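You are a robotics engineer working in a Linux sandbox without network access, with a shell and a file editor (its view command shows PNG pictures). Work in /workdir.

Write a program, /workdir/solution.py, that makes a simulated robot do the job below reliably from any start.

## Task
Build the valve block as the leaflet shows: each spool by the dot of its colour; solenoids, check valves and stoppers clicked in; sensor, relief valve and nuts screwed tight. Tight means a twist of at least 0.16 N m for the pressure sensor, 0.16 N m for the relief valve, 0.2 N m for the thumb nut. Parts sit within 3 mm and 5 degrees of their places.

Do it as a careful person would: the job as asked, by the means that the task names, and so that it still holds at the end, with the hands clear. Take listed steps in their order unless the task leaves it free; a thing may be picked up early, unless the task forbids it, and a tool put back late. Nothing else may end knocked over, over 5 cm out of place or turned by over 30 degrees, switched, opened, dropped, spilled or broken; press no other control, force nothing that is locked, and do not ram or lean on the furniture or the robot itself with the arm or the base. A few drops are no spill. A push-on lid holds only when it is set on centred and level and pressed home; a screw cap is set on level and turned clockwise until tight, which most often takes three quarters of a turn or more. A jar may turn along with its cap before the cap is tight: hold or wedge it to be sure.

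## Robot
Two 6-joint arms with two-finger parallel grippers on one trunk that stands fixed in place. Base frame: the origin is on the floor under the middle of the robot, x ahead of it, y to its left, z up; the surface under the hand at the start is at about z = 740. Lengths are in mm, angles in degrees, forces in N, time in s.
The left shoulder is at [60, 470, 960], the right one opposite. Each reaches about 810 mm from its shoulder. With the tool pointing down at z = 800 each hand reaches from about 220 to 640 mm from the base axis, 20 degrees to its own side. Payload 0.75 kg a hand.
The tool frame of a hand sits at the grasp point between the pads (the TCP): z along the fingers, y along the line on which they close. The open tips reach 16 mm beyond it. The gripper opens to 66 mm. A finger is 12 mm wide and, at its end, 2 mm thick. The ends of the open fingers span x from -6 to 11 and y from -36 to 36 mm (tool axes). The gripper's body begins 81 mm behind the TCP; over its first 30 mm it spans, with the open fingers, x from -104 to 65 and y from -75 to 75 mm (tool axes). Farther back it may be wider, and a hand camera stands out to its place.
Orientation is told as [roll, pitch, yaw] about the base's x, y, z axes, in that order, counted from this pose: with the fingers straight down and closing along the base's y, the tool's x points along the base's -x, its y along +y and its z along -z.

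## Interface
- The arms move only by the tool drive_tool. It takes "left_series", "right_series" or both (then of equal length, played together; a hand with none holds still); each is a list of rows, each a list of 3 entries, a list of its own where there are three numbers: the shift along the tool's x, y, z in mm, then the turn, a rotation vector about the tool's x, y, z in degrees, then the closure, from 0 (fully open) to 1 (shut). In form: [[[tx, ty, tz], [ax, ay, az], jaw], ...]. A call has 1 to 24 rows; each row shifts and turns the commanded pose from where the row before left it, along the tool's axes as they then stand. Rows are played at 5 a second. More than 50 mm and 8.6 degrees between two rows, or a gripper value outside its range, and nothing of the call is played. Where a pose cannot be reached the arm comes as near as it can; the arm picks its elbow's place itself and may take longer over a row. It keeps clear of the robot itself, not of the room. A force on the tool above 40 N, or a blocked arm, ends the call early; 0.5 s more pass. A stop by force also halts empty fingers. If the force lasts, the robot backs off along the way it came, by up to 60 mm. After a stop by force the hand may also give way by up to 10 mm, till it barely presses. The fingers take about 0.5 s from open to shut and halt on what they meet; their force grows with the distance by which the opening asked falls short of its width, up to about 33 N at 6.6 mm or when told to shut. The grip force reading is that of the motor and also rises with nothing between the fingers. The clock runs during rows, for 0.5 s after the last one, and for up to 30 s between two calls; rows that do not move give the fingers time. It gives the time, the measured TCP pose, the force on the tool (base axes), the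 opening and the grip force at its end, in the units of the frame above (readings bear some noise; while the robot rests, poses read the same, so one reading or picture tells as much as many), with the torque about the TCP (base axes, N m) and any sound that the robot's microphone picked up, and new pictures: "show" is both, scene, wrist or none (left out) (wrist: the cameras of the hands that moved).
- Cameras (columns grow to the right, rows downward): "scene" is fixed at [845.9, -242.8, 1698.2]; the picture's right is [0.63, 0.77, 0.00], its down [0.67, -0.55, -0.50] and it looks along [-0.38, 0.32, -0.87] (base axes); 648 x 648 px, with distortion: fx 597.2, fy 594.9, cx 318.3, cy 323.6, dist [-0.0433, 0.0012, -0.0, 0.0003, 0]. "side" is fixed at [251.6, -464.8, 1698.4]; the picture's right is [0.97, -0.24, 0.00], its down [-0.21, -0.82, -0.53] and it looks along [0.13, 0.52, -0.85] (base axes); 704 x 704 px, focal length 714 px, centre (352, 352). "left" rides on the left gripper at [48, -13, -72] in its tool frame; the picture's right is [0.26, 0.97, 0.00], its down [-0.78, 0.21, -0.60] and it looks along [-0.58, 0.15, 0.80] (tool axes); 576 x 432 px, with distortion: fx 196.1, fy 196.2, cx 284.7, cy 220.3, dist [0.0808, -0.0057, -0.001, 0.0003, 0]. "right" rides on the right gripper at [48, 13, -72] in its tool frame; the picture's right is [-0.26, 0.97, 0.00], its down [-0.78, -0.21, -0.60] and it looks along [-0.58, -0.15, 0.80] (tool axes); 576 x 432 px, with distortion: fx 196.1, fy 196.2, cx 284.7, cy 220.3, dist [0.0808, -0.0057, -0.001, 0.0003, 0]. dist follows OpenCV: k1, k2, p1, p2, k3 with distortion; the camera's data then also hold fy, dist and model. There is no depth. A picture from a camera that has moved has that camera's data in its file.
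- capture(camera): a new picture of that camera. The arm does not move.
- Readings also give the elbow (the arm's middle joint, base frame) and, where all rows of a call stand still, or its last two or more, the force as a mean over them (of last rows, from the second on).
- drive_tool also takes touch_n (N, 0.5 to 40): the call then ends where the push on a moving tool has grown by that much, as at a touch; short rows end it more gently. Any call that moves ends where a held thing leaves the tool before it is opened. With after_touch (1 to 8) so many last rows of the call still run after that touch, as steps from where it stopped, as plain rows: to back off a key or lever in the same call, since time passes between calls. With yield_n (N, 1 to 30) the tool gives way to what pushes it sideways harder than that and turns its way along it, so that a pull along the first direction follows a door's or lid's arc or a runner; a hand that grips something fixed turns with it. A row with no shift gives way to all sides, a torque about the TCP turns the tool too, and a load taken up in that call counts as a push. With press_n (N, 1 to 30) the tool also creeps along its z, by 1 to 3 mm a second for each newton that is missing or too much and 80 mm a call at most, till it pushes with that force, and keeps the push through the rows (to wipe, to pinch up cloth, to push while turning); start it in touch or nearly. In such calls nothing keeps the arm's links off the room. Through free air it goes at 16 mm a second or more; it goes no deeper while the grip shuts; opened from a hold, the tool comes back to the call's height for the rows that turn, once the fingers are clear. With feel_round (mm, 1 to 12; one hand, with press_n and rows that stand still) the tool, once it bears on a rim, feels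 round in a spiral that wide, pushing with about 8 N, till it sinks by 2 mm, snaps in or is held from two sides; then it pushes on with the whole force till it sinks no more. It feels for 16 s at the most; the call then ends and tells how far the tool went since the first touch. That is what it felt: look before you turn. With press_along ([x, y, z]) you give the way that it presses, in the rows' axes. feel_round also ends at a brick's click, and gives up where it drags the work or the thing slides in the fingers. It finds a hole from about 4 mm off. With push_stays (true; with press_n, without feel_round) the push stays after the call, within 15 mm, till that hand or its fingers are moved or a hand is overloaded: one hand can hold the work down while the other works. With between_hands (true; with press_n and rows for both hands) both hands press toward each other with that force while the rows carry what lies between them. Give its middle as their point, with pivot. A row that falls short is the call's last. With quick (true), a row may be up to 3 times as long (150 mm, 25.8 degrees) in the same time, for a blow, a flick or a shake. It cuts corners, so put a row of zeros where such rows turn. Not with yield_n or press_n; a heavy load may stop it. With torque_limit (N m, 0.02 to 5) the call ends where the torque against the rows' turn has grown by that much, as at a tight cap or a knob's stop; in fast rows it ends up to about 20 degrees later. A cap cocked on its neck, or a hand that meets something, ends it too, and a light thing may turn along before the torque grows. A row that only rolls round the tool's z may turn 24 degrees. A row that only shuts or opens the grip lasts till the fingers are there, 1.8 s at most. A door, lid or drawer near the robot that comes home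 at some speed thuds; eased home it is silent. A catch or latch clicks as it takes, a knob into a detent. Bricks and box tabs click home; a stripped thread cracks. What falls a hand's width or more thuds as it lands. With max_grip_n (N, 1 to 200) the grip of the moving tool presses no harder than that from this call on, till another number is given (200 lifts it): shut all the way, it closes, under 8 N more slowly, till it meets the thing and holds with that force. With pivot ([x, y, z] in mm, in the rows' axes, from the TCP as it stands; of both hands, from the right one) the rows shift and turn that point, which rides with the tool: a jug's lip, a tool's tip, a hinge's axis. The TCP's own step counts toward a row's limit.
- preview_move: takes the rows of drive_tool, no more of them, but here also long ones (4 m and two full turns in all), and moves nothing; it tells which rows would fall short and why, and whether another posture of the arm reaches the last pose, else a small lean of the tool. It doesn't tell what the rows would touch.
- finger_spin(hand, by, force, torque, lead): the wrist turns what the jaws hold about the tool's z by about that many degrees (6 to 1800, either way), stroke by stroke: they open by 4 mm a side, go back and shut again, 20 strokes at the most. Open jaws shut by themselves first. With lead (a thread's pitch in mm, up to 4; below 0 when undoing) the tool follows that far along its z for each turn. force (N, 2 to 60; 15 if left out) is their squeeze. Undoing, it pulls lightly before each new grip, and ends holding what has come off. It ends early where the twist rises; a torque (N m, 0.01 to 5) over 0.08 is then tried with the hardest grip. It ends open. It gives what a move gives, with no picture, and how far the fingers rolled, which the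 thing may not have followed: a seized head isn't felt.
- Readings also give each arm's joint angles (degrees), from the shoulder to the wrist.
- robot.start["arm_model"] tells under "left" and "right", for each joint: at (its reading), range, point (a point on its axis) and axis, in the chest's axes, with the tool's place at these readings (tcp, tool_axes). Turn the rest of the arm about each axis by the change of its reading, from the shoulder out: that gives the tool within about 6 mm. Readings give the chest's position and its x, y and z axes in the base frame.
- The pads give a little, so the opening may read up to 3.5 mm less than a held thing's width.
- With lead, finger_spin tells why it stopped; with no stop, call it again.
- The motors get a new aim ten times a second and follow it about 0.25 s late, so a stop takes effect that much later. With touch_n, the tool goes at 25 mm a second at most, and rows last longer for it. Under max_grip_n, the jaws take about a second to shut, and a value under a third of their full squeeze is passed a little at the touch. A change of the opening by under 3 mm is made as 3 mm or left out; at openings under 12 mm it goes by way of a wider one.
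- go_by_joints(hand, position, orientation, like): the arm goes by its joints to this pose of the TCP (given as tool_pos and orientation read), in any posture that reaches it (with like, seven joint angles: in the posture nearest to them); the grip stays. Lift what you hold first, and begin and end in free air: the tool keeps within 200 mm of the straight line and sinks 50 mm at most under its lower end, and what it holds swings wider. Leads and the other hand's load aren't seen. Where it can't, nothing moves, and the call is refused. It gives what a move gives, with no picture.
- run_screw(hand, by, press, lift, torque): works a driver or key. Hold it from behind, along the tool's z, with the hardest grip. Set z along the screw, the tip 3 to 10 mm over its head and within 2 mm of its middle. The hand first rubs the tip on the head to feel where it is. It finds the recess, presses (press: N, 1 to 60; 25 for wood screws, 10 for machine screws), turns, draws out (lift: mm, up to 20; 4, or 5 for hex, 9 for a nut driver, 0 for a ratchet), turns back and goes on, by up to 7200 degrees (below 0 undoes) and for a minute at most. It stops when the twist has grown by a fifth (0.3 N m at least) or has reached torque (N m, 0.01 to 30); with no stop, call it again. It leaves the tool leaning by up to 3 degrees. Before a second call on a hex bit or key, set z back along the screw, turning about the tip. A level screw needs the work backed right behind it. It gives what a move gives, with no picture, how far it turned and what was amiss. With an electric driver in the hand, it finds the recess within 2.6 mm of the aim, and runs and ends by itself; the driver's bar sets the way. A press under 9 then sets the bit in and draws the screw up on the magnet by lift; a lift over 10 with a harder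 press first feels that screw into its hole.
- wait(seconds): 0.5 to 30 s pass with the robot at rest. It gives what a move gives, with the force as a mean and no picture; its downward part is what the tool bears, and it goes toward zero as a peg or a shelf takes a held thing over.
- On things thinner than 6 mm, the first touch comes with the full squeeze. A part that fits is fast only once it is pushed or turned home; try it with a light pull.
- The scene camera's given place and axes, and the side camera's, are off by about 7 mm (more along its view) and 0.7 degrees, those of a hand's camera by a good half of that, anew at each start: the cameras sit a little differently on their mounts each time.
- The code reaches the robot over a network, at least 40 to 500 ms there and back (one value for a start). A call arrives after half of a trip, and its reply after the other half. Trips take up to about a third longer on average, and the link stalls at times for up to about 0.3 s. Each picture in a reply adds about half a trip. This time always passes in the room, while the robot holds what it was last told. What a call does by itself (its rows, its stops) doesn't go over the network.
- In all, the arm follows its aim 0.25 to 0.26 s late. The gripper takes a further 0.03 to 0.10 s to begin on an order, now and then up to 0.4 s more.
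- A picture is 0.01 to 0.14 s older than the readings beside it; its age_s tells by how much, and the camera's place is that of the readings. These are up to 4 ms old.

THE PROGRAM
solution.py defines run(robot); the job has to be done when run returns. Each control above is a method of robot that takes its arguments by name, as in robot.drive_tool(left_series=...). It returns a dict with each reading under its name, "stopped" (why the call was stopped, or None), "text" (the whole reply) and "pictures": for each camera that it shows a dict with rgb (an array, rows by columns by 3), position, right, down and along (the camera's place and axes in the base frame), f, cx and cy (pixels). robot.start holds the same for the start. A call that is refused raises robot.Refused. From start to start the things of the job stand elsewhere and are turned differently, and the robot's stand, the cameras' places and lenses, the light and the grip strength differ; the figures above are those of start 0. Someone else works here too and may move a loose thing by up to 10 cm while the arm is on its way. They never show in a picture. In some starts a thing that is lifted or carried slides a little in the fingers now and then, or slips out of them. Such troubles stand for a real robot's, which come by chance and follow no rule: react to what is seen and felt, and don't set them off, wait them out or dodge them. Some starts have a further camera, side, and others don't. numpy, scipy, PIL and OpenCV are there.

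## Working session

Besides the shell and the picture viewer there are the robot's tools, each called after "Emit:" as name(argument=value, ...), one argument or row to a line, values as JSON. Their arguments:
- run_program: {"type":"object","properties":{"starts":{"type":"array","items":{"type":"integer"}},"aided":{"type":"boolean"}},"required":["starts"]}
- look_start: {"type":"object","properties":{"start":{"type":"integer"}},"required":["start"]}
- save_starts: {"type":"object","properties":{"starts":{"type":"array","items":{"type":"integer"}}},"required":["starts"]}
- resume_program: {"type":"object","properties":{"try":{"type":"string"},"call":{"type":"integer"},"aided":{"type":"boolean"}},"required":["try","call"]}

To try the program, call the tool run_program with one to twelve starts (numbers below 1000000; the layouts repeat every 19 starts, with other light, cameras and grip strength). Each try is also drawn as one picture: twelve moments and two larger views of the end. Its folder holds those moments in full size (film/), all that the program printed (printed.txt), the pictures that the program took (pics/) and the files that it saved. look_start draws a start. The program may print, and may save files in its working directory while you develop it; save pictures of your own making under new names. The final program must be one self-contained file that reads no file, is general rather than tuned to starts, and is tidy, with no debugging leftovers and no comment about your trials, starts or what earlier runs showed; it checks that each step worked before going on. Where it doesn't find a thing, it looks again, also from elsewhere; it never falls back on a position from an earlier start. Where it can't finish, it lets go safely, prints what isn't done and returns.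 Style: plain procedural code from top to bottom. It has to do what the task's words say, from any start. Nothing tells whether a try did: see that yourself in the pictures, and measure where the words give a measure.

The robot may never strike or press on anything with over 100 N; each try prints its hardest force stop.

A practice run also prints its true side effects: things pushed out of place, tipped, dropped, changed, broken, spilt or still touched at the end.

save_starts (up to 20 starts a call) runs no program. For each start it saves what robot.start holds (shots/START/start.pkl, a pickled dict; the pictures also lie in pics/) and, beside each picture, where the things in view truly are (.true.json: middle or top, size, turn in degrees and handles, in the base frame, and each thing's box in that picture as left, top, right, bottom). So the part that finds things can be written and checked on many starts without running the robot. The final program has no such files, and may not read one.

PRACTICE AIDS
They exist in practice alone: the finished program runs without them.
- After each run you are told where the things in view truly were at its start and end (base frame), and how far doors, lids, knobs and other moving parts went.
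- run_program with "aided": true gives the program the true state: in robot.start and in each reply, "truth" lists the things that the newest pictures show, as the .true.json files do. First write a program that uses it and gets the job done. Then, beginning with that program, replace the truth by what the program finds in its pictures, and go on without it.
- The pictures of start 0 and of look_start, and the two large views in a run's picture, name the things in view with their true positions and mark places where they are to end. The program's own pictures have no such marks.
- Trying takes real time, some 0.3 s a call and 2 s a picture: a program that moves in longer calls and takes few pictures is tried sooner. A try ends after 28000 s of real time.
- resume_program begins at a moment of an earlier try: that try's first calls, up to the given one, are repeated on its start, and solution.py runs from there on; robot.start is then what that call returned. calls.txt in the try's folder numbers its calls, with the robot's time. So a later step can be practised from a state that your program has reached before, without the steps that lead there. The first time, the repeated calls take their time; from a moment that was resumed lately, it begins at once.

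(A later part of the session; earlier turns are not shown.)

```bash
cd /workdir && cat src/40_parts.py
```

```text
# ---------------------------------------------------------------- the shape of the parts

def stack(kind):
    """Lower ends, upper ends, radii and colours of a part's cylinders; heights count from its middle."""
    key = ("stack", kind)
    if key not in STATE:
        tops, radii, colours = zip(*SHAPES[kind]["stack"])
        tops = np.array(tops, float)
        STATE[key] = (np.append(0, tops[:-1]) - tops[-1] / 2, tops - tops[-1] / 2, np.array(radii, float),
                      np.array([CLASSES.index(colour) for colour in colours]))
    return STATE[key]


def half_length(kind):
    return SHAPES[kind]["stack"][-1][0] / 2


def frames(kind, p, axis, eye):
    """For parts seen from an eye: axes toward the eye (up for the strap), sideways and along, and the angle of view."""
    toward = unit(eye - p) if kind != "strap" else UP
    along = (toward * axis).sum(-1, keepdims=True)
    front = unit(toward - along * axis + 1e-7 * cross(axis, np.array([0.3, 0.5, 0.8])))
    return np.stack([front, cross(axis, front), axis + 0 * front], -2), np.degrees(np.arccos(np.clip(along[..., 0], -1, 1)))


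def cast_strap(part, origin, directions):
    frame = frames("strap", part["p"], part["axis"], None)[0]
    start, way = (origin - part["p"]) @ frame.T, directions @ frame.T + 1e-9
    distance = (np.linspace(-0.5, 0.5, 7) * STRAP_THICKNESS - start[..., :1]) / way[..., :1]
    side, along = (np.abs(start[..., k, None] + distance * way[..., k, None]) for k in (1, 2))
    solid = np.hypot(np.maximum(side - 4, 0), np.maximum(along - 97, 0)) < 11
    for y, radius in STRAP_HOLES:
        solid &= np.hypot(side, along - y) > radius
    distance = np.where(solid, distance, np.inf).min(-1)
    return distance, CLASSES.index("blue") * np.isfinite(distance)


def cast(part, origin, directions):
    """How far lines run till they meet a part (infinite if they don't), and the colour there (0 if they don't)."""
    if part["kind"] == "strap":
        return cast_strap(part, origin, directions)
    low, high, radii, colours = stack(part["kind"])
    origin = origin - part["p"]
    height, rise = origin @ part["axis"], directions @ part["axis"] + 1e-9
    start, way = origin - height[..., None] * part["axis"], directions - rise[..., None] * part["axis"]
    speed = (way * way).sum(-1) + 1e-12
    nearest = -(start * way).sum(-1) / speed
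    room = (radii ** 2 - ((start + nearest[..., None] * way) ** 2).sum(-1, keepdims=True)) / speed[..., None]
    chord = np.sqrt(np.maximum(room, 0))
    ends = [(end - height[..., None]) / rise[..., None] for end in (low, high)]
    entry = np.maximum(np.minimum(*ends), nearest[..., None] - chord)
    entry[(room <= 0) | (entry > np.minimum(np.maximum(*ends), nearest[..., None] + chord))] = np.inf
    distance, colour = entry.min(-1), colours[entry.argmin(-1)]
    met = np.isfinite(distance)
    gone = np.where(met, distance, 0)
    level, radius = height + gone * rise, np.linalg.norm(start + gone[..., None] * way, axis=-1)
    for end, hole in zip((low[0], high[-1]), SHAPES[part["kind"]]["holes"]):
        colour = np.where((np.abs(level - end) < 0.01) & (radius < hole), CLASSES.index("hole"), colour)
    return distance, colour * met


def rims(kind):
    """Points on the sharp edges of a part, in its own frame, and the edges' directions there."""
    key = ("rims", kind)
    if key not in STATE:
        points, tangents = [], []
        if kind == "strap":
            circle = ring(20)[:, [2, 0, 1]]
            flat = [circle * radius + UP * y for y, radius in STRAP_HOLES] + [circle * 11 + np.sign(circle.round(6)) * [0, 4, 97]]
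            flat += [np.array([(0, 15 * side, z) for z in np.arange(-90, 91, 7.5)]) for side in (1, -1)]
            ways = [cross(np.array([1.0, 0, 0]), circle)] * (len(flat) - 2) + [UP + 0 * flat[-1]] * 2
            points = [line + [x * STRAP_THICKNESS, 0, 0] for line in flat for x in (0.5, -0.5)]
            tangents = [way for way in ways for _ in range(2)]
        else:
            low, high, radii, _ = stack(kind)
            circles = {(round(z, 2), r) for ends in (low, high) for z, r in zip(ends, radii)}
            for z, r in sorted(circles | set(zip((low[0], high[-1]), SHAPES[kind]["holes"]))):
                circle = ring(2 * int(r * 1.2))
                points.append(circle * r + UP * z)
                tangents.append(cross(UP, circle))
        STATE[key] = np.concatenate(points), np.concatenate(tangents)
    return STATE[key]


def hull_points(part):
    return part["p"] + rims(part["kind"])[0] @ frames(part["kind"], part["p"], part["axis"], part["p"] + UP)[0]


def template(kind):
    """Points spread over the face that a part shows from each angle of view, with their colours and the area of each."""
    key = ("template", kind)
    if key not in STATE:
        part, size, rows = {"kind": kind, "p": np.zeros(3), "axis": UP}, half_length(kind) + 10, []
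        spread = (np.arange(2400)[:, None] * [0.7548777, 0.5698403] % 1 * 2 - 1) * [16, size]
        for angle in np.arange(0, 181, 10) if kind != "strap" else [90]:
            toward = about(1, angle) @ UP
            aims = spread @ np.array([[0, 1, 0], cross(toward, np.array([0.0, 1, 0]))])
            if kind == "strap":
                aims = aims[np.isfinite(cast({**part, "axis": np.array([1.0, 0, 0])}, aims[:, ::-1] + UP * 50, -UP)[0])]
                points, colour = aims + [STRAP_THICKNESS / 2, 0, 0], np.full(len(aims), CLASSES.index("blue"))
            else:
                distance, colour = cast(part, toward * 220, unit(aims - toward * 220))
                points = toward * 220 + unit(aims - toward * 220)[colour > 0] * distance[colour > 0, None]
                colour = colour[colour > 0]
            take = np.arange(110) % len(points)
            rows.append((points[take], colour[take], 64 * size * len(points) / len(spread) / len(take)))
        STATE[key] = [np.array(column * (19 // len(rows))) for column in zip(*rows)]
    return STATE[key]


def part_edges(part, view):
    """Points on a part's outline and on the borders between its colours: place, pixel, normal, colours in and out."""
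    frame = frames(part["kind"], part["p"], part["axis"], view["p"])[0]
    away = (view["p"] - part["p"]) @ frame[0]
    points, tangents = ([a] for a in rims(part["kind"]))
    for low, high, radius, _ in zip(*stack(part["kind"])):
        for side in (1, -1) if away > radius and part["kind"] != "strap" else ():
            z = np.arange(low + 1.2, high - 0.5, 2.5)[:, None]
            points.append(np.array([radius / away, side * np.sqrt(1 - (radius / away) ** 2), 0]) * radius + UP * z)
            tangents.append(UP + 0 * z)
    points, tangents = part["p"] + np.concatenate(points) @ frame, np.concatenate(tangents) @ frame
    line = points - view["p"]
    across = unit(cross(line, tangents))
    reach, colour = cast(part, view["p"], unit(line + np.array([-0.15, 0.15, -1.3, 1.3])[:, None, None] * across))
    keep = ((reach[:2].min(0) > np.linalg.norm(line, axis=1) - 1.5) & (colour[0] != colour[1])
            & (colour[:2] == colour[2:]).all(0))
    flip = np.where((colour[:2] == CLASSES.index("hole")).any(0) & (colour[:2] > 0).all(0), colour[0] == CLASSES.index("hole"), reach[3] < reach[2])
    points, tangents, across, colour, flip = points[keep], tangents[keep], across[keep], colour[:2, keep], flip[keep]
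    uv, ahead, beside = project(view, points + 0.1 * np.array([0 * across, tangents, np.where(flip[:, None], -across, across)]))
    normal = unit((ahead - uv)[:, ::-1] * [1, -1])
    normal *= np.sign(((beside - uv) * normal).sum(1, keepdims=True))
    return (points, uv, normal) + tuple(np.where(flip, colour[::-1], colour))


# ---------------------------------------------------------------- finding the parts

def pixel_index(view, uv):
    """Flat indices of the pixels nearest to places in a picture."""
    height, width = view["rgb"].shape[:2]
    return (np.minimum(np.maximum(uv[..., 1] + 0.5, 0), height - 1).astype(np.int32) * width
            + np.minimum(np.maximum(uv[..., 0] + 0.5, 0), width - 1).astype(np.int32))


def part_pixels(view, part):
    points = hull_points(part)
    along = (points - part["p"]) @ part["axis"]
    if part["kind"] == "strap":
        return outline(view, points, 1)
    mask = 0
    for low, high, radius, _ in zip(*stack(part["kind"])):
        thin = np.linalg.norm(points - part["p"] - along[:, None] * part["axis"], axis=1) < radius + 0.1
        mask = mask | outline(view, points[thin & (along > low - 0.1) & (along < high + 0.1)], 1)
    return mask


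def free_pixels(view, others):
    """The pixels that are taken neither by the robot nor by the other parts."""
    taken = view["hidden"].copy()
    taken[[0, -1]] = taken[:, [0, -1]] = 1
    for part in others:
        if in_picture(view, project(view, part["p"]), -150):
            taken |= part_pixels(view, part)
    view["free"] = taken == 0
    return view


def match(kind, p, axis, views):
    """For many poses of a part: the area that the views show in its colours, and the area that they could show."""
    points, colours, areas = template(kind)
    shown = possible = 0
    for view in views:
        frame, angle = frames(kind, p, axis, view["p"])
        row = np.round(angle / 10).astype(int)
        world = (p[:, None] + points[row] @ frame).astype(np.float32)
        index = pixel_index(view, project(view, world))
        free = view["free"].take(index) & (world[..., 2] > height_at(STATE["heights"], world) - 1)
        value = evidence(view).take(colours[row] * view["free"].size + index)
        weight = free * np.where(colours == CLASSES.index("steel"), 0.4, 1.0)[row] * areas[row, None]
        shown, possible = shown + (weight * value).sum(1) / 100, possible + weight.sum(1)
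    return shown / len(views), possible / len(views)


def gap_below(kind, p, axis):
    """How far parts in these poses float above the table and fixtures; negative where they sink into them."""
    if kind == "strap":
        under = p[:, None] + axis[:, None] * np.arange(-100, 101, 8.0)[:, None] - UP * STRAP_THICKNESS / 2
    else:
        low, high, radii, _ = stack(kind)
        down = unit(axis * axis[:, 2:] - UP + 1e-6)
        along = np.linspace(low, high, 3).T
        under = p[:, None, None] + axis[:, None, None] * along[..., None] + down[:, None, None] * radii[:, None, None]
        under = under.reshape(len(p), -1, 3)
    return (under[..., 2] - height_at(STATE["heights"], under)).min(1)


def oddness(kind, p, axis):
    """How unlikely it is that parts rest in these poses, from 0 up."""
    gap = gap_below(kind, p, axis)
    pocket = (axis[:, 2] > 0.98) & (height_at(STATE["heights"], p) > TABLE_Z + 14)
    gap = np.where(pocket & (gap < 0), np.minimum(gap + 14, 0), gap)
    tilt = np.degrees(np.arccos(np.clip(np.abs(axis[:, 2]), 0, 1)))
    return (np.minimum(np.abs(gap) / 25, 1.5) + np.minimum(np.minimum(tilt, 90 - tilt) / 150, 0.1)
            + 0.05 * (axis[:, 2] < -0.5))


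def best_views(views, p, count):
    """The views that show a place best."""
    around, rated = p + np.vstack([ring(4) * 9, UP * 8]), []
    for k, view in enumerate(views):
        uv = project(view, around)
        if in_picture(view, uv, 2).any():
            seen = (in_picture(view, uv, 2) & ~unseen(view, uv) & in_sight(STATE["heights"], around, view["p"])).mean()
            if seen > 0.5:
                rated.append((np.linalg.norm(view["p"] - p) / view["f"][0] / seen ** 3, k))
    return [views[k] for coarse, k in sorted(rated)[:count] if coarse < 3.2]


def climb(kind, p, axis, views, sizes):
    """Random search from the best of some poses of a part. Gives the part with its merit."""
    random, area = np.random.default_rng(0), template(kind)[2].mean() * 110
    turning = 150 / half_length(kind)
    for size in tuple(sizes) + (0,):
        shown, possible = match(kind, p, axis, views)
        merit = shown - 0.5 * area * oddness(kind, p, axis)
        best = np.argsort(-merit)[:3]
        if size:
            p, axis = np.repeat(p[best], 14, 0), np.repeat(axis[best], 14, 0)
            jump = random.normal(size=(2, len(p), 3)) * size * (np.arange(len(p)) % 14 > 0)[:, None]
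            jump[:, 1::2, 2] = 0
            jump[1, 1::2] *= np.abs(axis[1::2, 2:]) < 0.99
            p, axis = p + jump[0] * 2.5, unit(axis + jump[1] * np.radians(turning))
    k = best[0]
    return {"kind": kind, "p": p[k], "axis": axis[k], "merit": merit[k], "share": merit[k] / max(possible[k], 0.3 * area)}


def guesses(kind, colour, view, pixel):
    """Poses of a part in which its piece of some colour lies behind a pixel."""
    low, high, radii, colours = stack(kind)
    along = np.average((low + high) / 2, weights=(high - low) * radii * (colours == colour))
    axes = np.vstack([UP, -UP, ring(16), unit(ring(10) + UP * 0.7)]) if kind != "strap" else ring(72)[:36]
    ray = rays(view, pixel)
    places = view["p"] + ray * ((TABLE_Z + np.arange(4, 100, 4.0) - view["p"][2]) / min(ray[2], -0.05))[:, None]
    p, axes = (places[:, None] - along * axes).reshape(-1, 3), np.tile(axes, (len(places), 1))
    if kind == "strap":
        p, axes = (p + axes * np.arange(-60, 61, 15.0)[:, None, None]).reshape(-1, 3), np.tile(axes, (9, 1))
    likely = oddness(kind, p, axes) < 0.24
    return p[likely], axes[likely]


def blobs(view, colours, least, most):
    """Patches of some colours that nothing explains yet: coarseness of the view there, pixel, place on the bench."""
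    mask = (evidence(view)[colours].max(0) > 55) & view["free"] & (view["bench"] > 0)
    _, _, stats, middles = cv2.connectedComponentsWithStats(cv2.morphologyEx(mask.astype(np.uint8), cv2.MORPH_OPEN, np.ones((3, 3))))
    if len(stats) < 2:
        return []
    places = on_level(view, middles[1:], TABLE_Z + 18)
    scale = np.linalg.norm(places - view["p"], axis=1) / view["f"][0]
    area = stats[1:, 4] * scale ** 2
    return [(scale[k] + 60 / area[k], middles[k + 1], places[k]) for k in np.nonzero((area > least) & (area < most) & (scale < 2.6))[0]]


def explain(kinds, colours, view, pixel, place, views):
    """The parts that could lie behind a patch of colour, the likeliest first."""
    near = [view] + [other for other in best_views(views, place, 3) if other is not view][:2]
    options = []
    for kind in kinds:
        p, axes = guesses(kind, [colour for colour in colours if colour in stack(kind)[3]][0], view, pixel)
        if len(p):
            options.append(climb(kind, p, axes, near, (1,)))
    top = max([part["merit"] for part in options], default=0)
    found = []
    for part in options:
        if part["share"] > 0.03 and part["merit"] > 0.4 * top:
            near = best_views(views, part["p"], 4) or [view]
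            for way in (1, -1) if part["kind"] in ("nut", "stopper") else (1,):
                best = climb(part["kind"], part["p"][None], way * part["axis"][None], near, (1.5, 1, 0.6, 0.3))
                found.append({**best, "views": near})
    return sorted(found, key=lambda part: -part["merit"])


def find_parts(views, known, wanted, doubtful=(), centre=np.zeros(3), reach=np.inf):
    """Finds further parts of the wanted kinds (so many of each) among the unexplained patches near a place."""
    wanted, found, doubtful = dict(wanted), [], list(doubtful)
    for view in views:
        free_pixels(view, known)

    def accept(part):
        wanted[part["kind"]] -= 1
        found.append(part)
        for view in views:
            if in_picture(view, project(view, part["p"]), -150):
                view["free"] &= part_pixels(view, part) == 0
        for other in doubtful:
            if np.linalg.norm(other["p"] - part["p"]) < half_length(part["kind"]) + 80:
                other.update(climb(other["kind"], other["p"][None], other["axis"][None], other["views"], ()))

    for names, least, most in ((("blue",), 900, 1e5), (("orange",), 50, 900), (("blue",), 50, 2000), (("plum", "red"), 50, 1200),
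                               (("yellow", "brass"), 50, 1500), (("black",), 170, 2500)):
        colours, tried = [CLASSES.index(name) for name in names], []
        kinds = [kind for kind in wanted if np.isin(stack(kind)[3], colours).any() and (kind == "strap") == (least > 500)]
        if not any(wanted[kind] > 0 for kind in kinds):
            continue
        seeds = [(view,) + blob for view in views for blob in blobs(view, colours, least, most)
                 if np.linalg.norm(blob[2][:2] - centre[:2]) < reach]
        for view, _, pixel, place in sorted(seeds, key=lambda seed: seed[1]):
            open_kinds = [kind for kind in kinds if wanted[kind] > 0]
            ray = rays(view, pixel)
            again = sum(np.linalg.norm(cross(spot - view["p"], ray)) < 14 for spot in tried)
            if not open_kinds or not view["free"].take(pixel_index(view, pixel)) or again > 1:
                continue
            options = explain(open_kinds, colours, view, pixel, place, views)
            tried.append(options[0]["p"] if options else place)
            if options and options[0]["share"] > 0.45 and len(options[0]["views"]) > 1 and not any(
                    overlap(options[0], other) for other in known + found):
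                accept(options[0])
            else:
                doubtful += options
    for _ in range(len(doubtful)):
        doubtful.sort(key=lambda part: part["merit"] * max(part["share"], 0) * (len(part["views"]) > 1 or 0.6))
        part = doubtful.pop()
        if part["share"] > 0.2 and wanted[part["kind"]] > 0 and not any(overlap(part, other) for other in known + found):
            accept(part)
    return found


def overlap(one, other):
    """Whether the cores of two parts run through each other."""
    cores = [part["p"] + part["axis"] * np.linspace(-1, 1, 15)[:, None] * (half_length(part["kind"]) - 6) for part in (one, other)]
    return np.linalg.norm(cores[0][:, None] - cores[1], axis=2).min() < 8


def found_edges(part, view, reach):
    """The edges of a part that a view shows: point, pixel found, normal and weight."""
    points, uv, normal, inner, outer = part_edges(part, view)
    offsets = np.arange(-reach - 2, reach + 2.01, 0.5)
    line = uv[:, None] + normal[:, None] * offsets[:, None]
    index, strength = pixel_index(view, line), evidence(view).reshape(len(CLASSES), -1)
    inside = (strength[inner[:, None], index] - strength[outer[:, None], index] * (outer > 0)[:, None]) / 100.0
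    step = ndimage.convolve1d(inside, [-1, -1, -1, -1, 0, 1, 1, 1, 1], axis=1)[:, 4:-4] / 4
    colour = np.sqrt(sample(view["rgb"], line).astype(np.float32))
    slope = np.linalg.norm(ndimage.gaussian_filter1d(colour, 1.2, axis=1, order=1), axis=2)[:, 4:-4]
    value = slope * np.clip(step, 0, 1) * view["free"].ravel()[index][:, 4:-4]
    k = np.clip(value.argmax(1), 1, value.shape[1] - 2)
    a, b, c = (value[np.arange(len(k)), k + d] for d in (-1, 0, 1))
    offset = offsets[k + 4] + np.clip(0.25 * (a - c) / np.minimum(a - 2 * b + c, -1e-6), -0.5, 0.5)
    free = np.take_along_axis(view["free"].ravel()[index], k[:, None] + [1, 4, 7], 1).all(1)
    good = ((b >= np.maximum(a, c)) & (b > 0.05) & free & (points[:, 2] > height_at(STATE["heights"], points) - 0.5)
            & in_sight(STATE["heights"], points + UP, view["p"]))
    return points[good], (uv + normal * offset[:, None])[good], normal[good], np.minimum(b[good] / 0.3, 1)


def fit_part(part, views, reaches, prior):
    """Moves a part onto its edges in the views. The prior gives further misses for trial places and axes."""
    p, axis, steps = part["p"], part["axis"], np.vstack([np.zeros(5), np.eye(5) * 0.01])
    for reach in reaches:
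        scales = [np.linalg.norm(view["p"] - p) / view["f"][0] for view in views]
        edges = [found_edges({**part, "p": p, "axis": axis}, view, np.ceil(max(reach / scale, 1.5)))
                 for view, scale in zip(views, scales)]
        across, x = np.array(square_to(axis)), np.zeros(5)
        for _ in range(3):
            tried = x + steps
            turns = turn(tried[:, 3:] @ across)
            misses = [prior(p + tried[:, :3], turns @ axis)]
            weights = [np.ones(misses[0].shape[1])]
            for view, scale, (points, found, normal, weight) in zip(views, scales, edges):
                moved = p + tried[:, None, :3] + (points - p) @ back(turns)
                misses.append(((project(view, moved) - found) * normal).sum(2) * scale)
                weights.append(weight / (1 + (misses[-1][0] / max(0.25 * reach, 0.5 * scale)) ** 2)
                               * 25 / max(weight.sum(), 25) / (0.2 + 0.6 * scale) ** 2)
            miss, weight = np.hstack(misses), np.concatenate(weights)
            slope = (miss[1:] - miss[0]).T / 0.01
            information = slope.T @ (slope * weight[:, None]) + np.diag([0.02] * 3 + [0.004] * 2)
            x = x - np.linalg.solve(information, slope.T @ (weight * miss[0]))
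        p, axis = p + x[:3], turn(x[3:] @ across) @ axis
    return {**part, "p": p, "axis": axis}


def refine(part, views):
    """The exact pose of a resting part. One that nearly stands or lies level is taken to do so."""
    kind = part["kind"]

    def resting(weight, level):
        def prior(p, axis):
            tilt = np.degrees(axis[:, :2] if abs(axis[0, 2]) > 0.7 else axis[:, 2:])
            gap = gap_below(kind, p[:1], axis[:1]) + p[:, 2] - p[0, 2]
            return np.column_stack([tilt * level, gap * weight * (abs(gap[0]) < 5)])
        return prior

    part = fit_part(part, views, (4, 2.5, 1.5), resting(0.4, 0.03))
    tilt = angle_between(part["axis"], UP)
    if min(tilt, abs(tilt - 90), 180 - tilt) < min(110 / half_length(kind), 8):
        part = fit_part(part, views, (1.5,), resting(4.0, 2.0))
    return rated(part, views)


def rated(part, views):
    """A part with the share of it that looks right in some views, and how much of it they could show."""
    shown, possible = match(part["kind"], part["p"][None], part["axis"][None], views)
    return {**part, "share": shown[0] / max(possible[0], 1.0), "seen": possible[0] / (template(part["kind"])[2].mean() * 110)}
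```

```bash
cd /workdir && cat src/50_plan.py; cat mk.py dev/devbase.py dev/trace.py e0.py 2>/dev/null; ls dev; ls runs | tail -5
```

```text
# ---------------------------------------------------------------- planning the grasps

CRAMPED = np.array([np.inf, 8.0, 4.5, 2.2, 0.8, 0.0, 0.0, 0.0])
HOVER = 45.0
REGRASP_COST = 9.0


def thickness_between(kind, p, axis):
    """The width at which the fingers meet a part that lies in their middle plane."""
    if kind == "strap":
        return 2 * stack(kind)[2][0]
    face = np.array([(x, 0, z) for z in np.arange(15, -40, -2.0)
                     for x in np.linspace(*(np.interp(z, FINGER[:, 0], FINGER[:, k]) for k in (1, 2)), 9)]) - p
    low, high, radii, _ = stack(kind)
    along = (face @ axis)[:, None]
    room = (radii ** 2 - (face ** 2).sum(1, keepdims=True) + along ** 2) * (along > low) * (along < high)
    return 2 * np.sqrt(max(room.max(), 0))


def grasps(kind):
    """The ways to hold a part, in the tool frame. The usual ones grip it where it can be fitted from."""
    key = ("grasps", kind)
    if key not in STATE:
        rows, (depth, *heights) = [], GRIPS[kind]
        for height in heights:
            for less, play in ((0, 9.0), (3 * (depth < 9), 6.5), (12 - depth, 6.5)):
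                for axis in about(1, -np.arange(-180, 180, 7.5)) @ -UP:
                    p = np.array([3.5, 0, depth + less]) - (height - half_length(kind)) * axis
                    width, usual = thickness_between(kind, p, axis), (height == heights[0] or kind == "strap") and depth + less < 12
                    cost = 0.3 * less + (play < 9) + 2 * (height != heights[0]) + 3 * (depth + less >= 12)
                    rows.append((p, axis, [0, 1, 0], width, width + play, cost, usual))
        for side in (1, -1) if half_length(kind) < 30 else ():
            length = 2 * half_length(kind)
            rows += [([x, 0, depth], [0, side, 0], [1, 0, 0], length, length + 8, 4 + abs(x - 3.5), False)
                     for depth in (7, 9.5) for x in (0, 3.5, 7)]
        STATE[key] = dict(zip(("p", "axis", "across", "width", "opening", "cost", "usual"), map(np.array, zip(*rows))))
    return STATE[key]


def grasp(kind, index):
    return {"kind": kind, "index": index, **{name: column[index] for name, column in grasps(kind).items()}}


def tool_for(held, p, axis, line):
    """The tool pose that puts a held part at a place and along an axis, with the grasp's cross line along a given line."""
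    line = unit(line - axis * (line * axis).sum(-1, keepdims=True))
    axes = (np.stack([axis + 0 * line, line, cross(axis + 0 * line, line)], -1)
            @ np.stack([held["axis"], held["across"], cross(held["axis"], held["across"])], -2))
    return p - apply(axes, held["p"]), axes


def way_in(axes):
    """The steepest line along which the open fingers pass by what lies between them."""
    return unit(UP - axes[..., 1] * axes[..., 2:, 1])


def cross_lines(kind, axis, exact):
    """The lines square to a part's axis along which it may be gripped."""
    rolls = np.arange(0, 360, 7.5 if exact else 20)
    if abs(axis[2]) < 0.7:
        rolls = np.add.outer([0.0, 180.0], np.arange(-50, 51, 10) if exact else [-20, 0, 20]).ravel()
    rolls = np.radians([0, 180] if kind == "strap" else rolls)
    u, v = square_to(axis)
    return np.outer(np.cos(rolls), u) + np.outer(np.sin(rolls), v)


def tool_cost(hand, p, axes, rise, opening, maps, floor):
    """How awkward tool poses are that are reached from above: infinite where they can't be had."""
    q = posture(hand, p, axes)
    good = np.nonzero(slack(hand, q) > 0)[0]
    room = np.full(len(q), -1.0)
    room[good] = np.minimum(slack(hand, q[good]), slack(hand, posture(hand, p[good] + way_in(axes[good]) * rise, axes[good])))
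    cost = np.where(room > 0, np.maximum(14 - room, 0) / 5 + np.maximum(25 - q[:, 4], 0) / 8 + np.abs(q[:, 3]) / 70 + np.abs(q[:, 5]) / 250
                    + (angle_between(axes[:, :, 2], -UP) / 35) ** 2 + np.abs(axes[:, 2, 1]) * 6, np.inf)
    good = np.nonzero(room > 0)[0]
    if maps is not None and len(good):
        fingers = (finger_points(0) + opening[good, None, None, None] * np.array([[[0, 0.5, 0]], [[0, -0.5, 0]]])).reshape(len(good), -1, 3)
        fingers = (p[good, None] + fingers @ back(axes[good])).astype(np.float32)
        free = (fingers[..., 2] > height_at(maps[..., 0], fingers) - 0.8).all(1)
        cost[good[~free]], good, fingers = np.inf, good[free], fingers[free]
        if len(good):
            fingers[..., 2] = np.maximum(fingers[..., 2], floor + 9.5)
            body = arm_clearance(hand, maps, q[good], np.zeros((0, 3)))
            margin = np.minimum(np.maximum(clearance(maps, fingers), 0), np.where(body < 8, body * 0.6, body))
            cost[good] += CRAMPED[np.searchsorted(MARGINS, margin, side="right")]
    return cost


def loosened(held, axis, slip):
    """Grasps in which the closing fingers are to swing a part round by some degrees and to shift it by some mm, and its axis then."""
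    swing, shift = slip
    return ({**held, "p": held["p"] + [0, shift, 0], "opening": held["opening"] + 0.7 * abs(swing) + 2 * abs(shift)},
            about(2, swing) @ axis)


def floor_under(p):
    return height_at(STATE["heights"], p + ring(4) * 4).min()


def grasp_costs(kind, places, axis, wanted, maps=None, rise=HOVER, slip=(0, 0)):
    """For a part at some places: the cost of each wanted grasp by each hand, and its cross line."""
    table, axis = loosened(grasps(kind), axis, slip)
    lines, wanted = cross_lines(kind, axis, maps is not None), wanted & (table["opening"] <= FULL_OPENING)
    shift, axes = tool_for({name: table[name][:, None] for name in ("p", "axis", "across")}, np.zeros(3), axis, lines[None])
    kept = np.nonzero((axes[..., 2, 2] < -0.5) & (np.abs(axes[..., 2, 1]) < 0.6) & wanted[:, None])
    p, axes = (places[:, None] + shift[kept]).reshape(-1, 3), np.tile(axes[kept], (len(places), 1, 1))
    opening = np.tile(table["opening"][kept[0]], len(places))
    costs = np.full((len(places), 2) + shift.shape[:2], np.inf, np.float32)
    floor = floor_under(places[0])
    for k, hand in enumerate(SIDE):
        costs[:, k][:, kept[0], kept[1]] = tool_cost(hand, p, axes, rise, opening, maps, floor).reshape(len(places), -1)
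    return costs.min(-1) + table["cost"] / 2, lines[costs.argmin(-1)]


def pick_costs(part, maps, freedom):
    """For each hand and grasp: the cost of taking a part up, the cross line, and the slip as the fingers close."""
    kind, table = part["kind"], grasps(part["kind"])
    slips = [(0, 0)]
    if freedom > 2 and kind != "strap":
        slips += [(0, 7), (0, -7), (0, 14), (0, -14), (0, 21), (0, -21)]
        if abs(part["axis"][2]) < 0.3:
            slips += [(swing * a, shift * b) for swing, shift in ((15, 0), (30, 0), (43, 0), (15, 9), (30, 4)) for a in (1, -1) for b in (1, -1)]
    slips = np.array(list(dict.fromkeys(slips)))
    middle = (np.abs(((table["p"] - [3.5, 0, 9]) * table["axis"]).sum(1)) < 14) & (table["axis"][:, 1] == 0)
    costs, lines = (np.concatenate(column) for column in zip(*(
        grasp_costs(kind, part["p"][None], part["axis"], (table["usual"] | (freedom > 1)) & (middle | (slip[0] == 0)), maps, slip=slip)
        for slip in slips)))
    costs = costs + (np.abs(slips) @ [0.11, 0.25] + 2 * slips.any(1))[:, None, None]
    best = costs.argmin(0)
    return costs.min(0) + part.get("failed", 0), np.take_along_axis(lines, best[None, ..., None], 0)[0], slips[best]


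def seat(kind, x, y):
    """A part as it is to sit in the block."""
    half = STRAP_THICKNESS / 2 if kind == "strap" else half_length(kind)
    axis = about(2, STATE["fixture"]["block"][3])[:, 1] if kind == "strap" else UP
    return {"kind": kind, "p": on_fixture("block", [x, y, FITS[kind][2] + half]), "axis": axis}


def raised_to(seat, height):
    """The middle of a part that stands over its seat with its lower end at some height over the block's top."""
    return seat["p"] + UP * (height - FITS[seat["kind"]][2])


def seat_costs(seat, maps):
    kind, (meets, let_go, _) = seat["kind"], FITS[seat["kind"]]
    costs, lines = grasp_costs(kind, raised_to(seat, let_go)[None], seat["axis"], grasps(kind)["usual"], maps, meets - let_go + 28)
    return costs[0] + STATE["failed"].get(kind, 0), lines[0]


def blame(hand, held):
    """Further costs for a grasp that failed and for those like it."""
    alike = angle_between(grasps(held["kind"])["axis"], held["axis"]) < 20
    return 1 + 3.0 * np.outer([other == hand for other in SIDE], alike)


def free_places(kind, maps, near):
    """Places on the mat with room for a part and the fingers, the nearest to a point first."""
    low, high = STATE["bench"]
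    xs, ys = np.arange(low[0] + 55, STATE["fixture"]["block"][0] + 60, 14), np.arange(low[1] + 55, high[1] - 55, 14)
    grid = np.stack(np.meshgrid(xs, ys, [TABLE_Z]), -1).reshape(-1, 3)
    around = np.vstack([ring(8) * 12, ring(16) * (half_length(kind) + 10)]) + UP * 9.5
    grid = grid[clearance(maps, grid[:, None] + around) >= MARGINS[-1]]
    places = np.zeros((0, 3))
    for place in grid[np.argsort(np.linalg.norm(grid[:, :2] - near[:2], axis=1))]:
        if len(places) < 40 and np.linalg.norm(places - place, axis=1).min(initial=99) > 50:
            places = np.vstack([places, place])
    return places


def stations(kind, maps, near, wanted):
    """Poses in which a part can be put down to be gripped anew, with a first guess at the costs of the grasps there."""
    places, poses, costs = free_places(kind, maps, near), [], [np.zeros((0, 2, len(wanted)))]
    for axis in [UP] * (kind != "check valve") + list(ring(12)) if len(places) else []:
        middles = places + UP * (half_length(kind) if axis[2] else stack(kind)[2].max())
        poses += [{"kind": kind, "p": p, "axis": axis} for p in middles]
        costs.append(grasp_costs(kind, middles, axis, wanted)[0] + 1.5)
    return poses, np.concatenate(costs)


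def plan_move(part, seats, freedom, to_seat=True, holder=None):
    """The next move of a part toward one of some seats. Freedom 1 allows ways over the table, 2 any grasp, 3 slips."""
    kind, maps, usual = part["kind"], obstacles(part), grasps(part["kind"])["usual"]
    if holder is None:
        source, source_lines, slips = pick_costs(part, maps, freedom)
    else:
        source, source_lines, slips = np.full((2, len(usual)), np.inf), np.zeros((2, len(usual), 3)), np.zeros((2, len(usual), 2))
        source[list(SIDE).index(holder), ARM[holder]["held"]["index"]] = 0
    ends, onward = list(seats), np.zeros(len(seats))
    costs, lines = (list(column) for column in zip(*(seat_costs(seat, maps) for seat in seats)))
    costs, wanted = np.array(costs), usual | (source.min(0) < source.min() + 4)
    if freedom and kind != "strap" and np.isfinite(source).any():
        poses, guessed = stations(kind, obstacles(), (part["p"] + seats[0]["p"]) / 2, wanted)
        ends, lines, costs = ends + poses, lines + [None] * len(poses), np.concatenate([costs, guessed])
        onward = np.append(onward, np.full(len(poses), np.inf))
    barred = np.where((np.arange(len(ends)) < len(seats))[:, None, None] & (slips.any(-1) | (not to_seat)), np.inf, 0)
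    for _ in range(40):
        rests = [onward]
        for _ in range(2):
            holding = (costs + rests[-1][:, None, None]).min(0)
            rests.append(np.minimum(onward, (costs + holding).min((1, 2)) + REGRASP_COST))
        chain, start = [], source + barred
        for rest in rests[::-1]:
            options = start + costs + rest[:, None, None]
            chain.append((options.min(),) + np.unravel_index(options.argmin(), options.shape))
            start = costs[chain[-1][1]]
            if chain[-1][1] < len(seats):
                break
        vague = [end for _, end, _, _ in chain if lines[end] is None]
        if not vague or not np.isfinite(chain[0][0]):
            break
        for end in vague:
            costs[end], lines[end] = (a[0] for a in grasp_costs(kind, ends[end]["p"][None], ends[end]["axis"], wanted, maps))
    total, end, hand, index = chain[0]
    if not np.isfinite(total) or lines[end] is None:
        return {"cost": np.inf}
    return {"cost": total, "part": part, "hand": list(SIDE)[hand], "grasp": index, "slip": slips[hand, index], "end": ends[end],
            "to seat": end < len(seats), "line": source_lines[hand, index], "end line": lines[end][hand, index],
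            "pick cost": source[hand, index]}


def best_move(parts, seats):
    """The best move of any of some parts; more freedom is taken only where the moves without it are awkward."""
    best = {"cost": np.inf}
    for freedom, enough in enumerate((REGRASP_COST + 6, REGRASP_COST + 14, REGRASP_COST + 20, np.inf)):
        best = min([best] + [plan_move(part, seats, freedom) for part in parts], key=lambda move: move["cost"])
        if best["cost"] < enough:
            break
    return best
import sys,subprocess
open('/workdir/dev/_tmp.py','w').write(''.join(open('/workdir/dev/'+f).read()+'\n' for f in ['devbase.py','trace.py',sys.argv[1]]))
subprocess.run(['python3','build.py','dev/_tmp.py'])
import sys, time, pickle, traceback
sys.path.insert(0, '/workdir/dev')
from rec import Rec
np.set_printoptions(precision=2, suppress=True, linewidth=170)
LOG = open('log.txt', 'w', buffering=1)
def log(*a): print('[%d|%.0f]' % (STATE['robot'].n, STATE.get('time', 0)), *a, file=LOG)
def watchdog(wall=4500):
    import threading, os, faulthandler
    def watch():
        t0, n, cpu = time.time(), -1, 0
        while True:
            time.sleep(2)
            m = getattr(STATE.get('robot'), 'n', 0)
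            if m != n: n, cpu = m, time.process_time()
            if time.process_time() - cpu > 100 or time.time() - t0 > wall:
                print('WATCHDOG', file=LOG); faulthandler.dump_traceback(LOG); os._exit(1)
    threading.Thread(target=watch, daemon=True).start()
run_src = globals().get('run')
def run(robot):
    watchdog()
    try:
        if 'experiment' in globals(): begin(Rec(robot)); experiment()
        else: real_run(Rec(robot))
    except Exception: traceback.print_exc(); traceback.print_exc(file=LOG)
    print('cpu %.0f' % time.process_time(), file=LOG)
# dev only: logs the handling steps
import os, resource
NAMES = {'shift solenoid': 'solenoid', 'oil strainer': 'strainer', 'port stopper': 'stopper', 'thumb nut': 'nut', 'pressure sensor': 'sensor', 'retaining strap': 'strap'}
def tru(r):
    B = STATE['fixture'].get('block')
    if B is None or not r.get('truth'): return
    B0 = np.array([round((B[0] - 45) / 50) * 50 + 45, round(B[1] / 50) * 50, 797.])
    STATE['truth'] = [(NAMES.get(t['name'], t['name']), on_fixture('block', np.array(t['centre']) - B0), t['tilt'], t['yaw']) for t in r['truth']]
    return True
def vs_truth(kind, p):
    c = [t for t in STATE.get('truth', []) if t[0] == kind and np.linalg.norm(t[1] - p) < 40]
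    if not c: return 'nt'
    t = min(c, key=lambda t: np.linalg.norm(t[1] - p)); return 'e %s t%d y%d' % (f1(t[1] - p), t[2], t[3])
def f1(a): return ','.join('%.1f' % x for x in a)
def f0(a): return ','.join('%.0f' % x for x in a)
DEPTH = [0]
def short(a):
    if isinstance(a, dict):
        if 'hand' in a and 'grasp' in a:
            g = grasp(a['part']['kind'], a['grasp']); return '<%s %s %s b%.0f%s%s cost %.0f/%.0f -> %s %s>' % (a['hand'], g['kind'], f0(a['part']['p']), np.degrees(np.arctan2(g['axis'][0], -g['axis'][2])), 'E' if g['axis'][1] else '' if g['usual'] else '*', a['slip'] if a['slip'].any() else '', a['pick cost'], a['cost'], 'seat' if a['to seat'] else 'table', f0(a['end']['p']))
        if 'kind' in a: return '<%s %s t%.0f y%.0f%s%s>' % (a['kind'], f0(a['p']), angle_between(a['axis'], UP), np.degrees(np.arctan2(a['axis'][1], a['axis'][0])), ' sh%.2f' % a['share'] if 'share' in a else '', ' sn%.2f' % a['seen'] if 'seen' in a else '')
        if 'cost' in a: return 'NO MOVE'
        return ''
    if isinstance(a, np.ndarray): return f1(a) if a.size < 7 else ''
    if isinstance(a, (float, np.floating)): return '%.1f' % a
    if isinstance(a, (list, tuple)): return '[%s]' % ' '.join(map(short, a)) if len(a) < 3 and a and short(a[0]) else '[%d]' % len(a)
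    return str(a)
def slim(parts): return [{n: p[n] for n in ('kind', 'p', 'axis', 'share', 'sure', 'done') if n in p} for p in parts]
def traced(name):
    f = globals()[name]
    def g(*a, **k):
        log(' ' * DEPTH[0] + name, *[s for s in map(short, a) if s]); DEPTH[0] += 1; STATE['robot'].note = dict(STATE['robot'].note, **{name: 1}); t = time.process_time()
        try: r = f(*a, **k)
        except Trouble as e:
            if not getattr(e, 'logged', 0): log(' ' * DEPTH[0] + 'TROUBLE', e); e.logged = 1
            raise
        finally: DEPTH[0] -= 1; CPU[name] = CPU.get(name, 0) + time.process_time() - t
        if short(r) and r is not None: log(' ' * DEPTH[0] + ' =', name, short(r), vs_truth(r['kind'], r['p']) if isinstance(r, dict) and 'kind' in r else '')
        if name in ('survey', 'search'):
            for p in STATE['loose']: log('   loose', short(p))
        if name == 'survey': pickle.dump((ARM, {k: v for k, v in STATE.items() if k != 'robot' and not isinstance(k, tuple) and k not in ('colour table', 'looks')}), open('cal.pkl', 'wb')); log('rss', resource.getrusage(0).ru_maxrss // 1024, STATE['dots'], STATE['fixture'], STATE['leaflet'])
        return r
    globals()[name] = g
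CPU = {}
_call = call
def call(control, **k):
    hand = k.get('hand') or ('left' if 'left_series' in k else 'right' if 'right_series' in k else None)
    if hand and k.get('show', 'none') != 'none': STATE['robot'].note = dict(STATE['robot'].note, held=ARM[hand]['held'] and {n: v for n, v in ARM[hand]['held'].items() if n != 'origin'}, loose=slim(STATE['loose']), fitted=slim(STATE['fitted']))
    r = _call(control, **k); fresh = tru(r)
    if hand:
        a = ARM[hand]; P, A = pose_now(hand); p, x = tool_pose(hand, a['aim']); B = STATE['fixture'].get('block', np.zeros(4)); h = a['held']
        log(' ' * DEPTH[0] + '.', hand[0], len(k.get(hand + '_series', [])), f1(P - B[:3]), 'm', f1(P - p), 'F', f0(a['force']), 'T%.2f' % a['torque'][2], 'w%.1f' % a['width'], str(r['stopped'])[:90] if r['stopped'] else '', 'SHORT' if 'short by' in r['text'] else '', r.get('heard') or '', 'PIC' if r.get('pictures') else '',
            vs_truth(h['kind'], P + A @ h['p']) if fresh and h else vs_truth(STATE['fitted'][-1]['kind'], STATE['fitted'][-1]['p']) if fresh and STATE['fitted'] and np.linalg.norm(STATE['fitted'][-1]['p'] - P) < 90 else '')
    return r
_rated = rated
def rated(part, views):
    r = _rated(part, views)
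    if 'seat' in part: log(' ' * DEPTH[0] + 'SEATED', short(r))
    return r
_measure = measure
def measure(part, views, others):
    r = _measure(part, views, others)
    if 'dots' in STATE and STATE['robot'].n > STATE.setdefault('n survey', STATE['robot'].n): log(' ' * DEPTH[0] + 'measure', short(r), len(views), vs_truth(r['kind'], r['p']))
    return r
for _n in [n for n in 'survey fetch_early do_step best_move look_before take_up put_down put_in feel_for_hole lead_in screw_tight turning_grasp search inspect review make_room poke check_hold press_home final_check'.split() if n in globals()]: traced(_n)
_finish = finish
def finish(*a):
    _finish(*a); log('END rss', resource.getrusage(0).ru_maxrss // 1024, {k: round(v) for k, v in CPU.items()})
real_run = run_src
__pycache__
_tmp.py
cam.py
devbase.py
e0.py
e2.py
e3.py
e4.py
e5.py
e6.py
e7.py
e8.py
e9.py
kin.py
off.py
rec.py
sol.py
trace.py
x.py
021_start12
021_start13
021_start16
021_start2
021_start6
```

```bash
cd /workdir && cat cl.py t36.py dev/off.py seg.py ed.py
```

```text
from dev.off import *
def close_views(run,s,kind,maxd=200,note=None):
    """views of a run that show a resting truth part of a kind from close; yields view, truth"""
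    d=f'runs/{run}_start{s}'; L=load(d); A,S=pickle.load(open(d+'/cal.pkl','rb')); STATE.clear(); ARM.update(A); STATE.update(S)
    for e in L:
        take_readings(e['rep'])
        for c,p in e['rep']['pictures'].items():
            if c not in SIDE or not e['rep'].get('truth'): continue
            cam=camera_pose(c,ARM[c]['read'],ARM[c]['error'])[0]
            for t in to_mine(e['rep']['truth']):
                if t['kind']==kind and np.linalg.norm(t['p']-cam)<maxd and (note is None or note(e['note'],t)):
                    v=make_view(pic(p),c); v['n']=e['n']; v['note']=e['note']
                    uv=project(v,t['p'])
                    if in_picture(v,uv,20): yield v,t
from cl import *
ims=[]
for s in (0,13,6):
    for v,t in close_views('021',s,'stopper',150,lambda n,t: not n.get('held') and t['p'][2]<760):
        if t['tilt']==90 or (len(ims)<24 and angle_between(v['p']-t['p'],UP)>40):
            ax=UP if t['tilt']<5 else about(2,t['yaw']+90)@np.array([1.,0,0])
            ims.append((abs(angle_between(v['p']-t['p'],ax)-90),t['tilt'],v,dict(kind='stopper',p=t['p'],axis=ax)))
ims.sort(key=lambda a:a[0]); out=[]
for a,tl,v,p in [i for i in ims if i[1]==90][:4]+[i for i in ims if i[1]<5][:4]:
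    print(a,tl,v['n'],np.linalg.norm(v['p']-p['p'])); out+=overlay(v,p,7,18,p['axis'])
save(tile(out,4))
import os; os.environ['OPENBLAS_NUM_THREADS']='1'
import sys,pickle,time,json,glob; sys.path.insert(0,'/workdir/dev')
from sol import *; import sol
from rec import load, rgb
np.set_printoptions(precision=2,suppress=True,linewidth=170)
class Fake:
    def __init__(s,st): s.start=st
def shot(s):
    d=pickle.load(open(f'/workdir/shots/{s}/start.pkl','rb')); begin(Fake(d)); return d
def truth(s):
    seen={}
    for f in glob.glob(f'/workdir/shots/{s}/pics/*.true.json'):
        for t in json.load(open(f))['things']: seen[(t['name'],tuple(t['centre']))]=t
    return list(seen.values())
def pic(p): return dict(p,rgb=rgb(p))
def save(a,n='a'): cv2.imwrite(f'/workdir/v/{n}.png',np.ascontiguousarray(a[:,:,::-1]))
def tile(ims,cols):
    h=max(i.shape[0] for i in ims); w=max(i.shape[1] for i in ims); W=np.zeros((h*((len(ims)+cols-1)//cols),w*cols,3),np.uint8)
    for k,i in enumerate(ims): W[k//cols*h:k//cols*h+i.shape[0],k%cols*w:k%cols*w+i.shape[1]]=i
    return W
def session(d, calls=None):
    """loads a try with its final calibration; gives the views"""
    L=load(d); A,S=pickle.load(open(d+'/cal.pkl','rb')); STATE.clear(); ARM.update(A); STATE.update(S)
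    for k in [k for k in STATE if isinstance(k,tuple)]: del STATE[k]
    for a in ARM.values(): a['calibrated']=True
    V=[]
    for e in L:
        take_readings(e['rep'])
        if calls is not None and e['n'] not in calls: continue
        for c,p in e['rep']['pictures'].items():
            v=make_view(pic(p),c); v['n']=e['n']; v['note']=e['note']; v['truth']=e['rep'].get('truth'); V.append(v)
    return V,L
NAMES={'shift solenoid':'solenoid','oil strainer':'strainer','port stopper':'stopper','thumb nut':'nut','pressure sensor':'sensor','retaining strap':'strap'}
def truth_parts(L):
    seen={}
    for e in L:
        for t in e['rep'].get('truth') or []: seen[(t['name'],tuple(t['centre']))]=t
    return list(seen.values())
def to_mine(T):
    """truth entries in the calibrated frame"""
    B=STATE['fixture']['block']; B0=np.array([round((B[0]-45)/50)*50+45,round(B[1]/50)*50,797.])
    return [dict(t,kind=NAMES.get(t['name'],t['name']),p=on_fixture('block',np.array(t['centre'])-B0)) for t in T]
def crop(v,tg,k=3,half=40,up=UP):
    d=unit(tg-v['p']); r=unit(np.cross(d,up+[1e-3,0,0])); u=np.cross(r,d)
    g=np.arange(-half,half,1/k); X=tg+g[None,:,None]*r-g[:,None,None]*u
    return cv2.remap(v['rgb'],project(v,X).astype(np.float32),None,cv2.INTER_CUBIC),X
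def overlay(v,part,k=4,half=40,up=UP):
    im,X=crop(v,part['p'],k,half,up); t,c=cast(part,v['p'],unit(X-v['p'])); t=np.minimum(t,1e4)
    e=(c!=np.roll(c,1,0))|(c!=np.roll(c,1,1))|(np.abs(t-np.roll(t,1,0))>3)|(np.abs(t-np.roll(t,1,1))>3)
    o=im.copy(); o[e]=(255,255,255); return im,o
import sys,re
# seg.py run start pattern [before] [max]: prints the lines before each match, from the last look_before/put_in on
L=open(f'runs/{sys.argv[1]}_start{sys.argv[2]}/log.txt').read().split('\n'); pat=sys.argv[3]; nb=int(sys.argv[4]) if len(sys.argv)>4 else 10; mx=sys.argv[5] if len(sys.argv)>5 else '0:2'
hits=[i for i,l in enumerate(L) if re.search(pat,l)]; a,b=map(int,mx.split(':'))
for i in hits[a:b]:
    for l in L[max(i-nb,0):i+1]: print(re.sub(r' +',' ',l).replace('; the commanded pose is now the measured','').replace('stopped in row','stop')[:170])
    print()
def sub(f,a,b):
    f='/workdir/'+f; s=open(f).read(); assert a in s,(f,a); open(f,'w').write(s.replace(a,b,1))
def fn(f,name,new):
    """replaces a top-level function"""
    import re
    f='/workdir/'+f; s=open(f).read(); m=re.search(r'^def %s\(.*?(?=^\S|\Z)'%name,s.replace('\ndef %s('%name,'\ndef %s('%name),re.S|re.M)
    i=s.index('def %s('%name); m=re.search(r'\n\n\n(?=\S)',s[i:]); j=i+m.start() if m else len(s.rstrip())
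    open(f,'w').write(s[:i]+new.strip('\n')+s[j:] if new.strip() else s[:i]+s[j:].lstrip('\n'))
```

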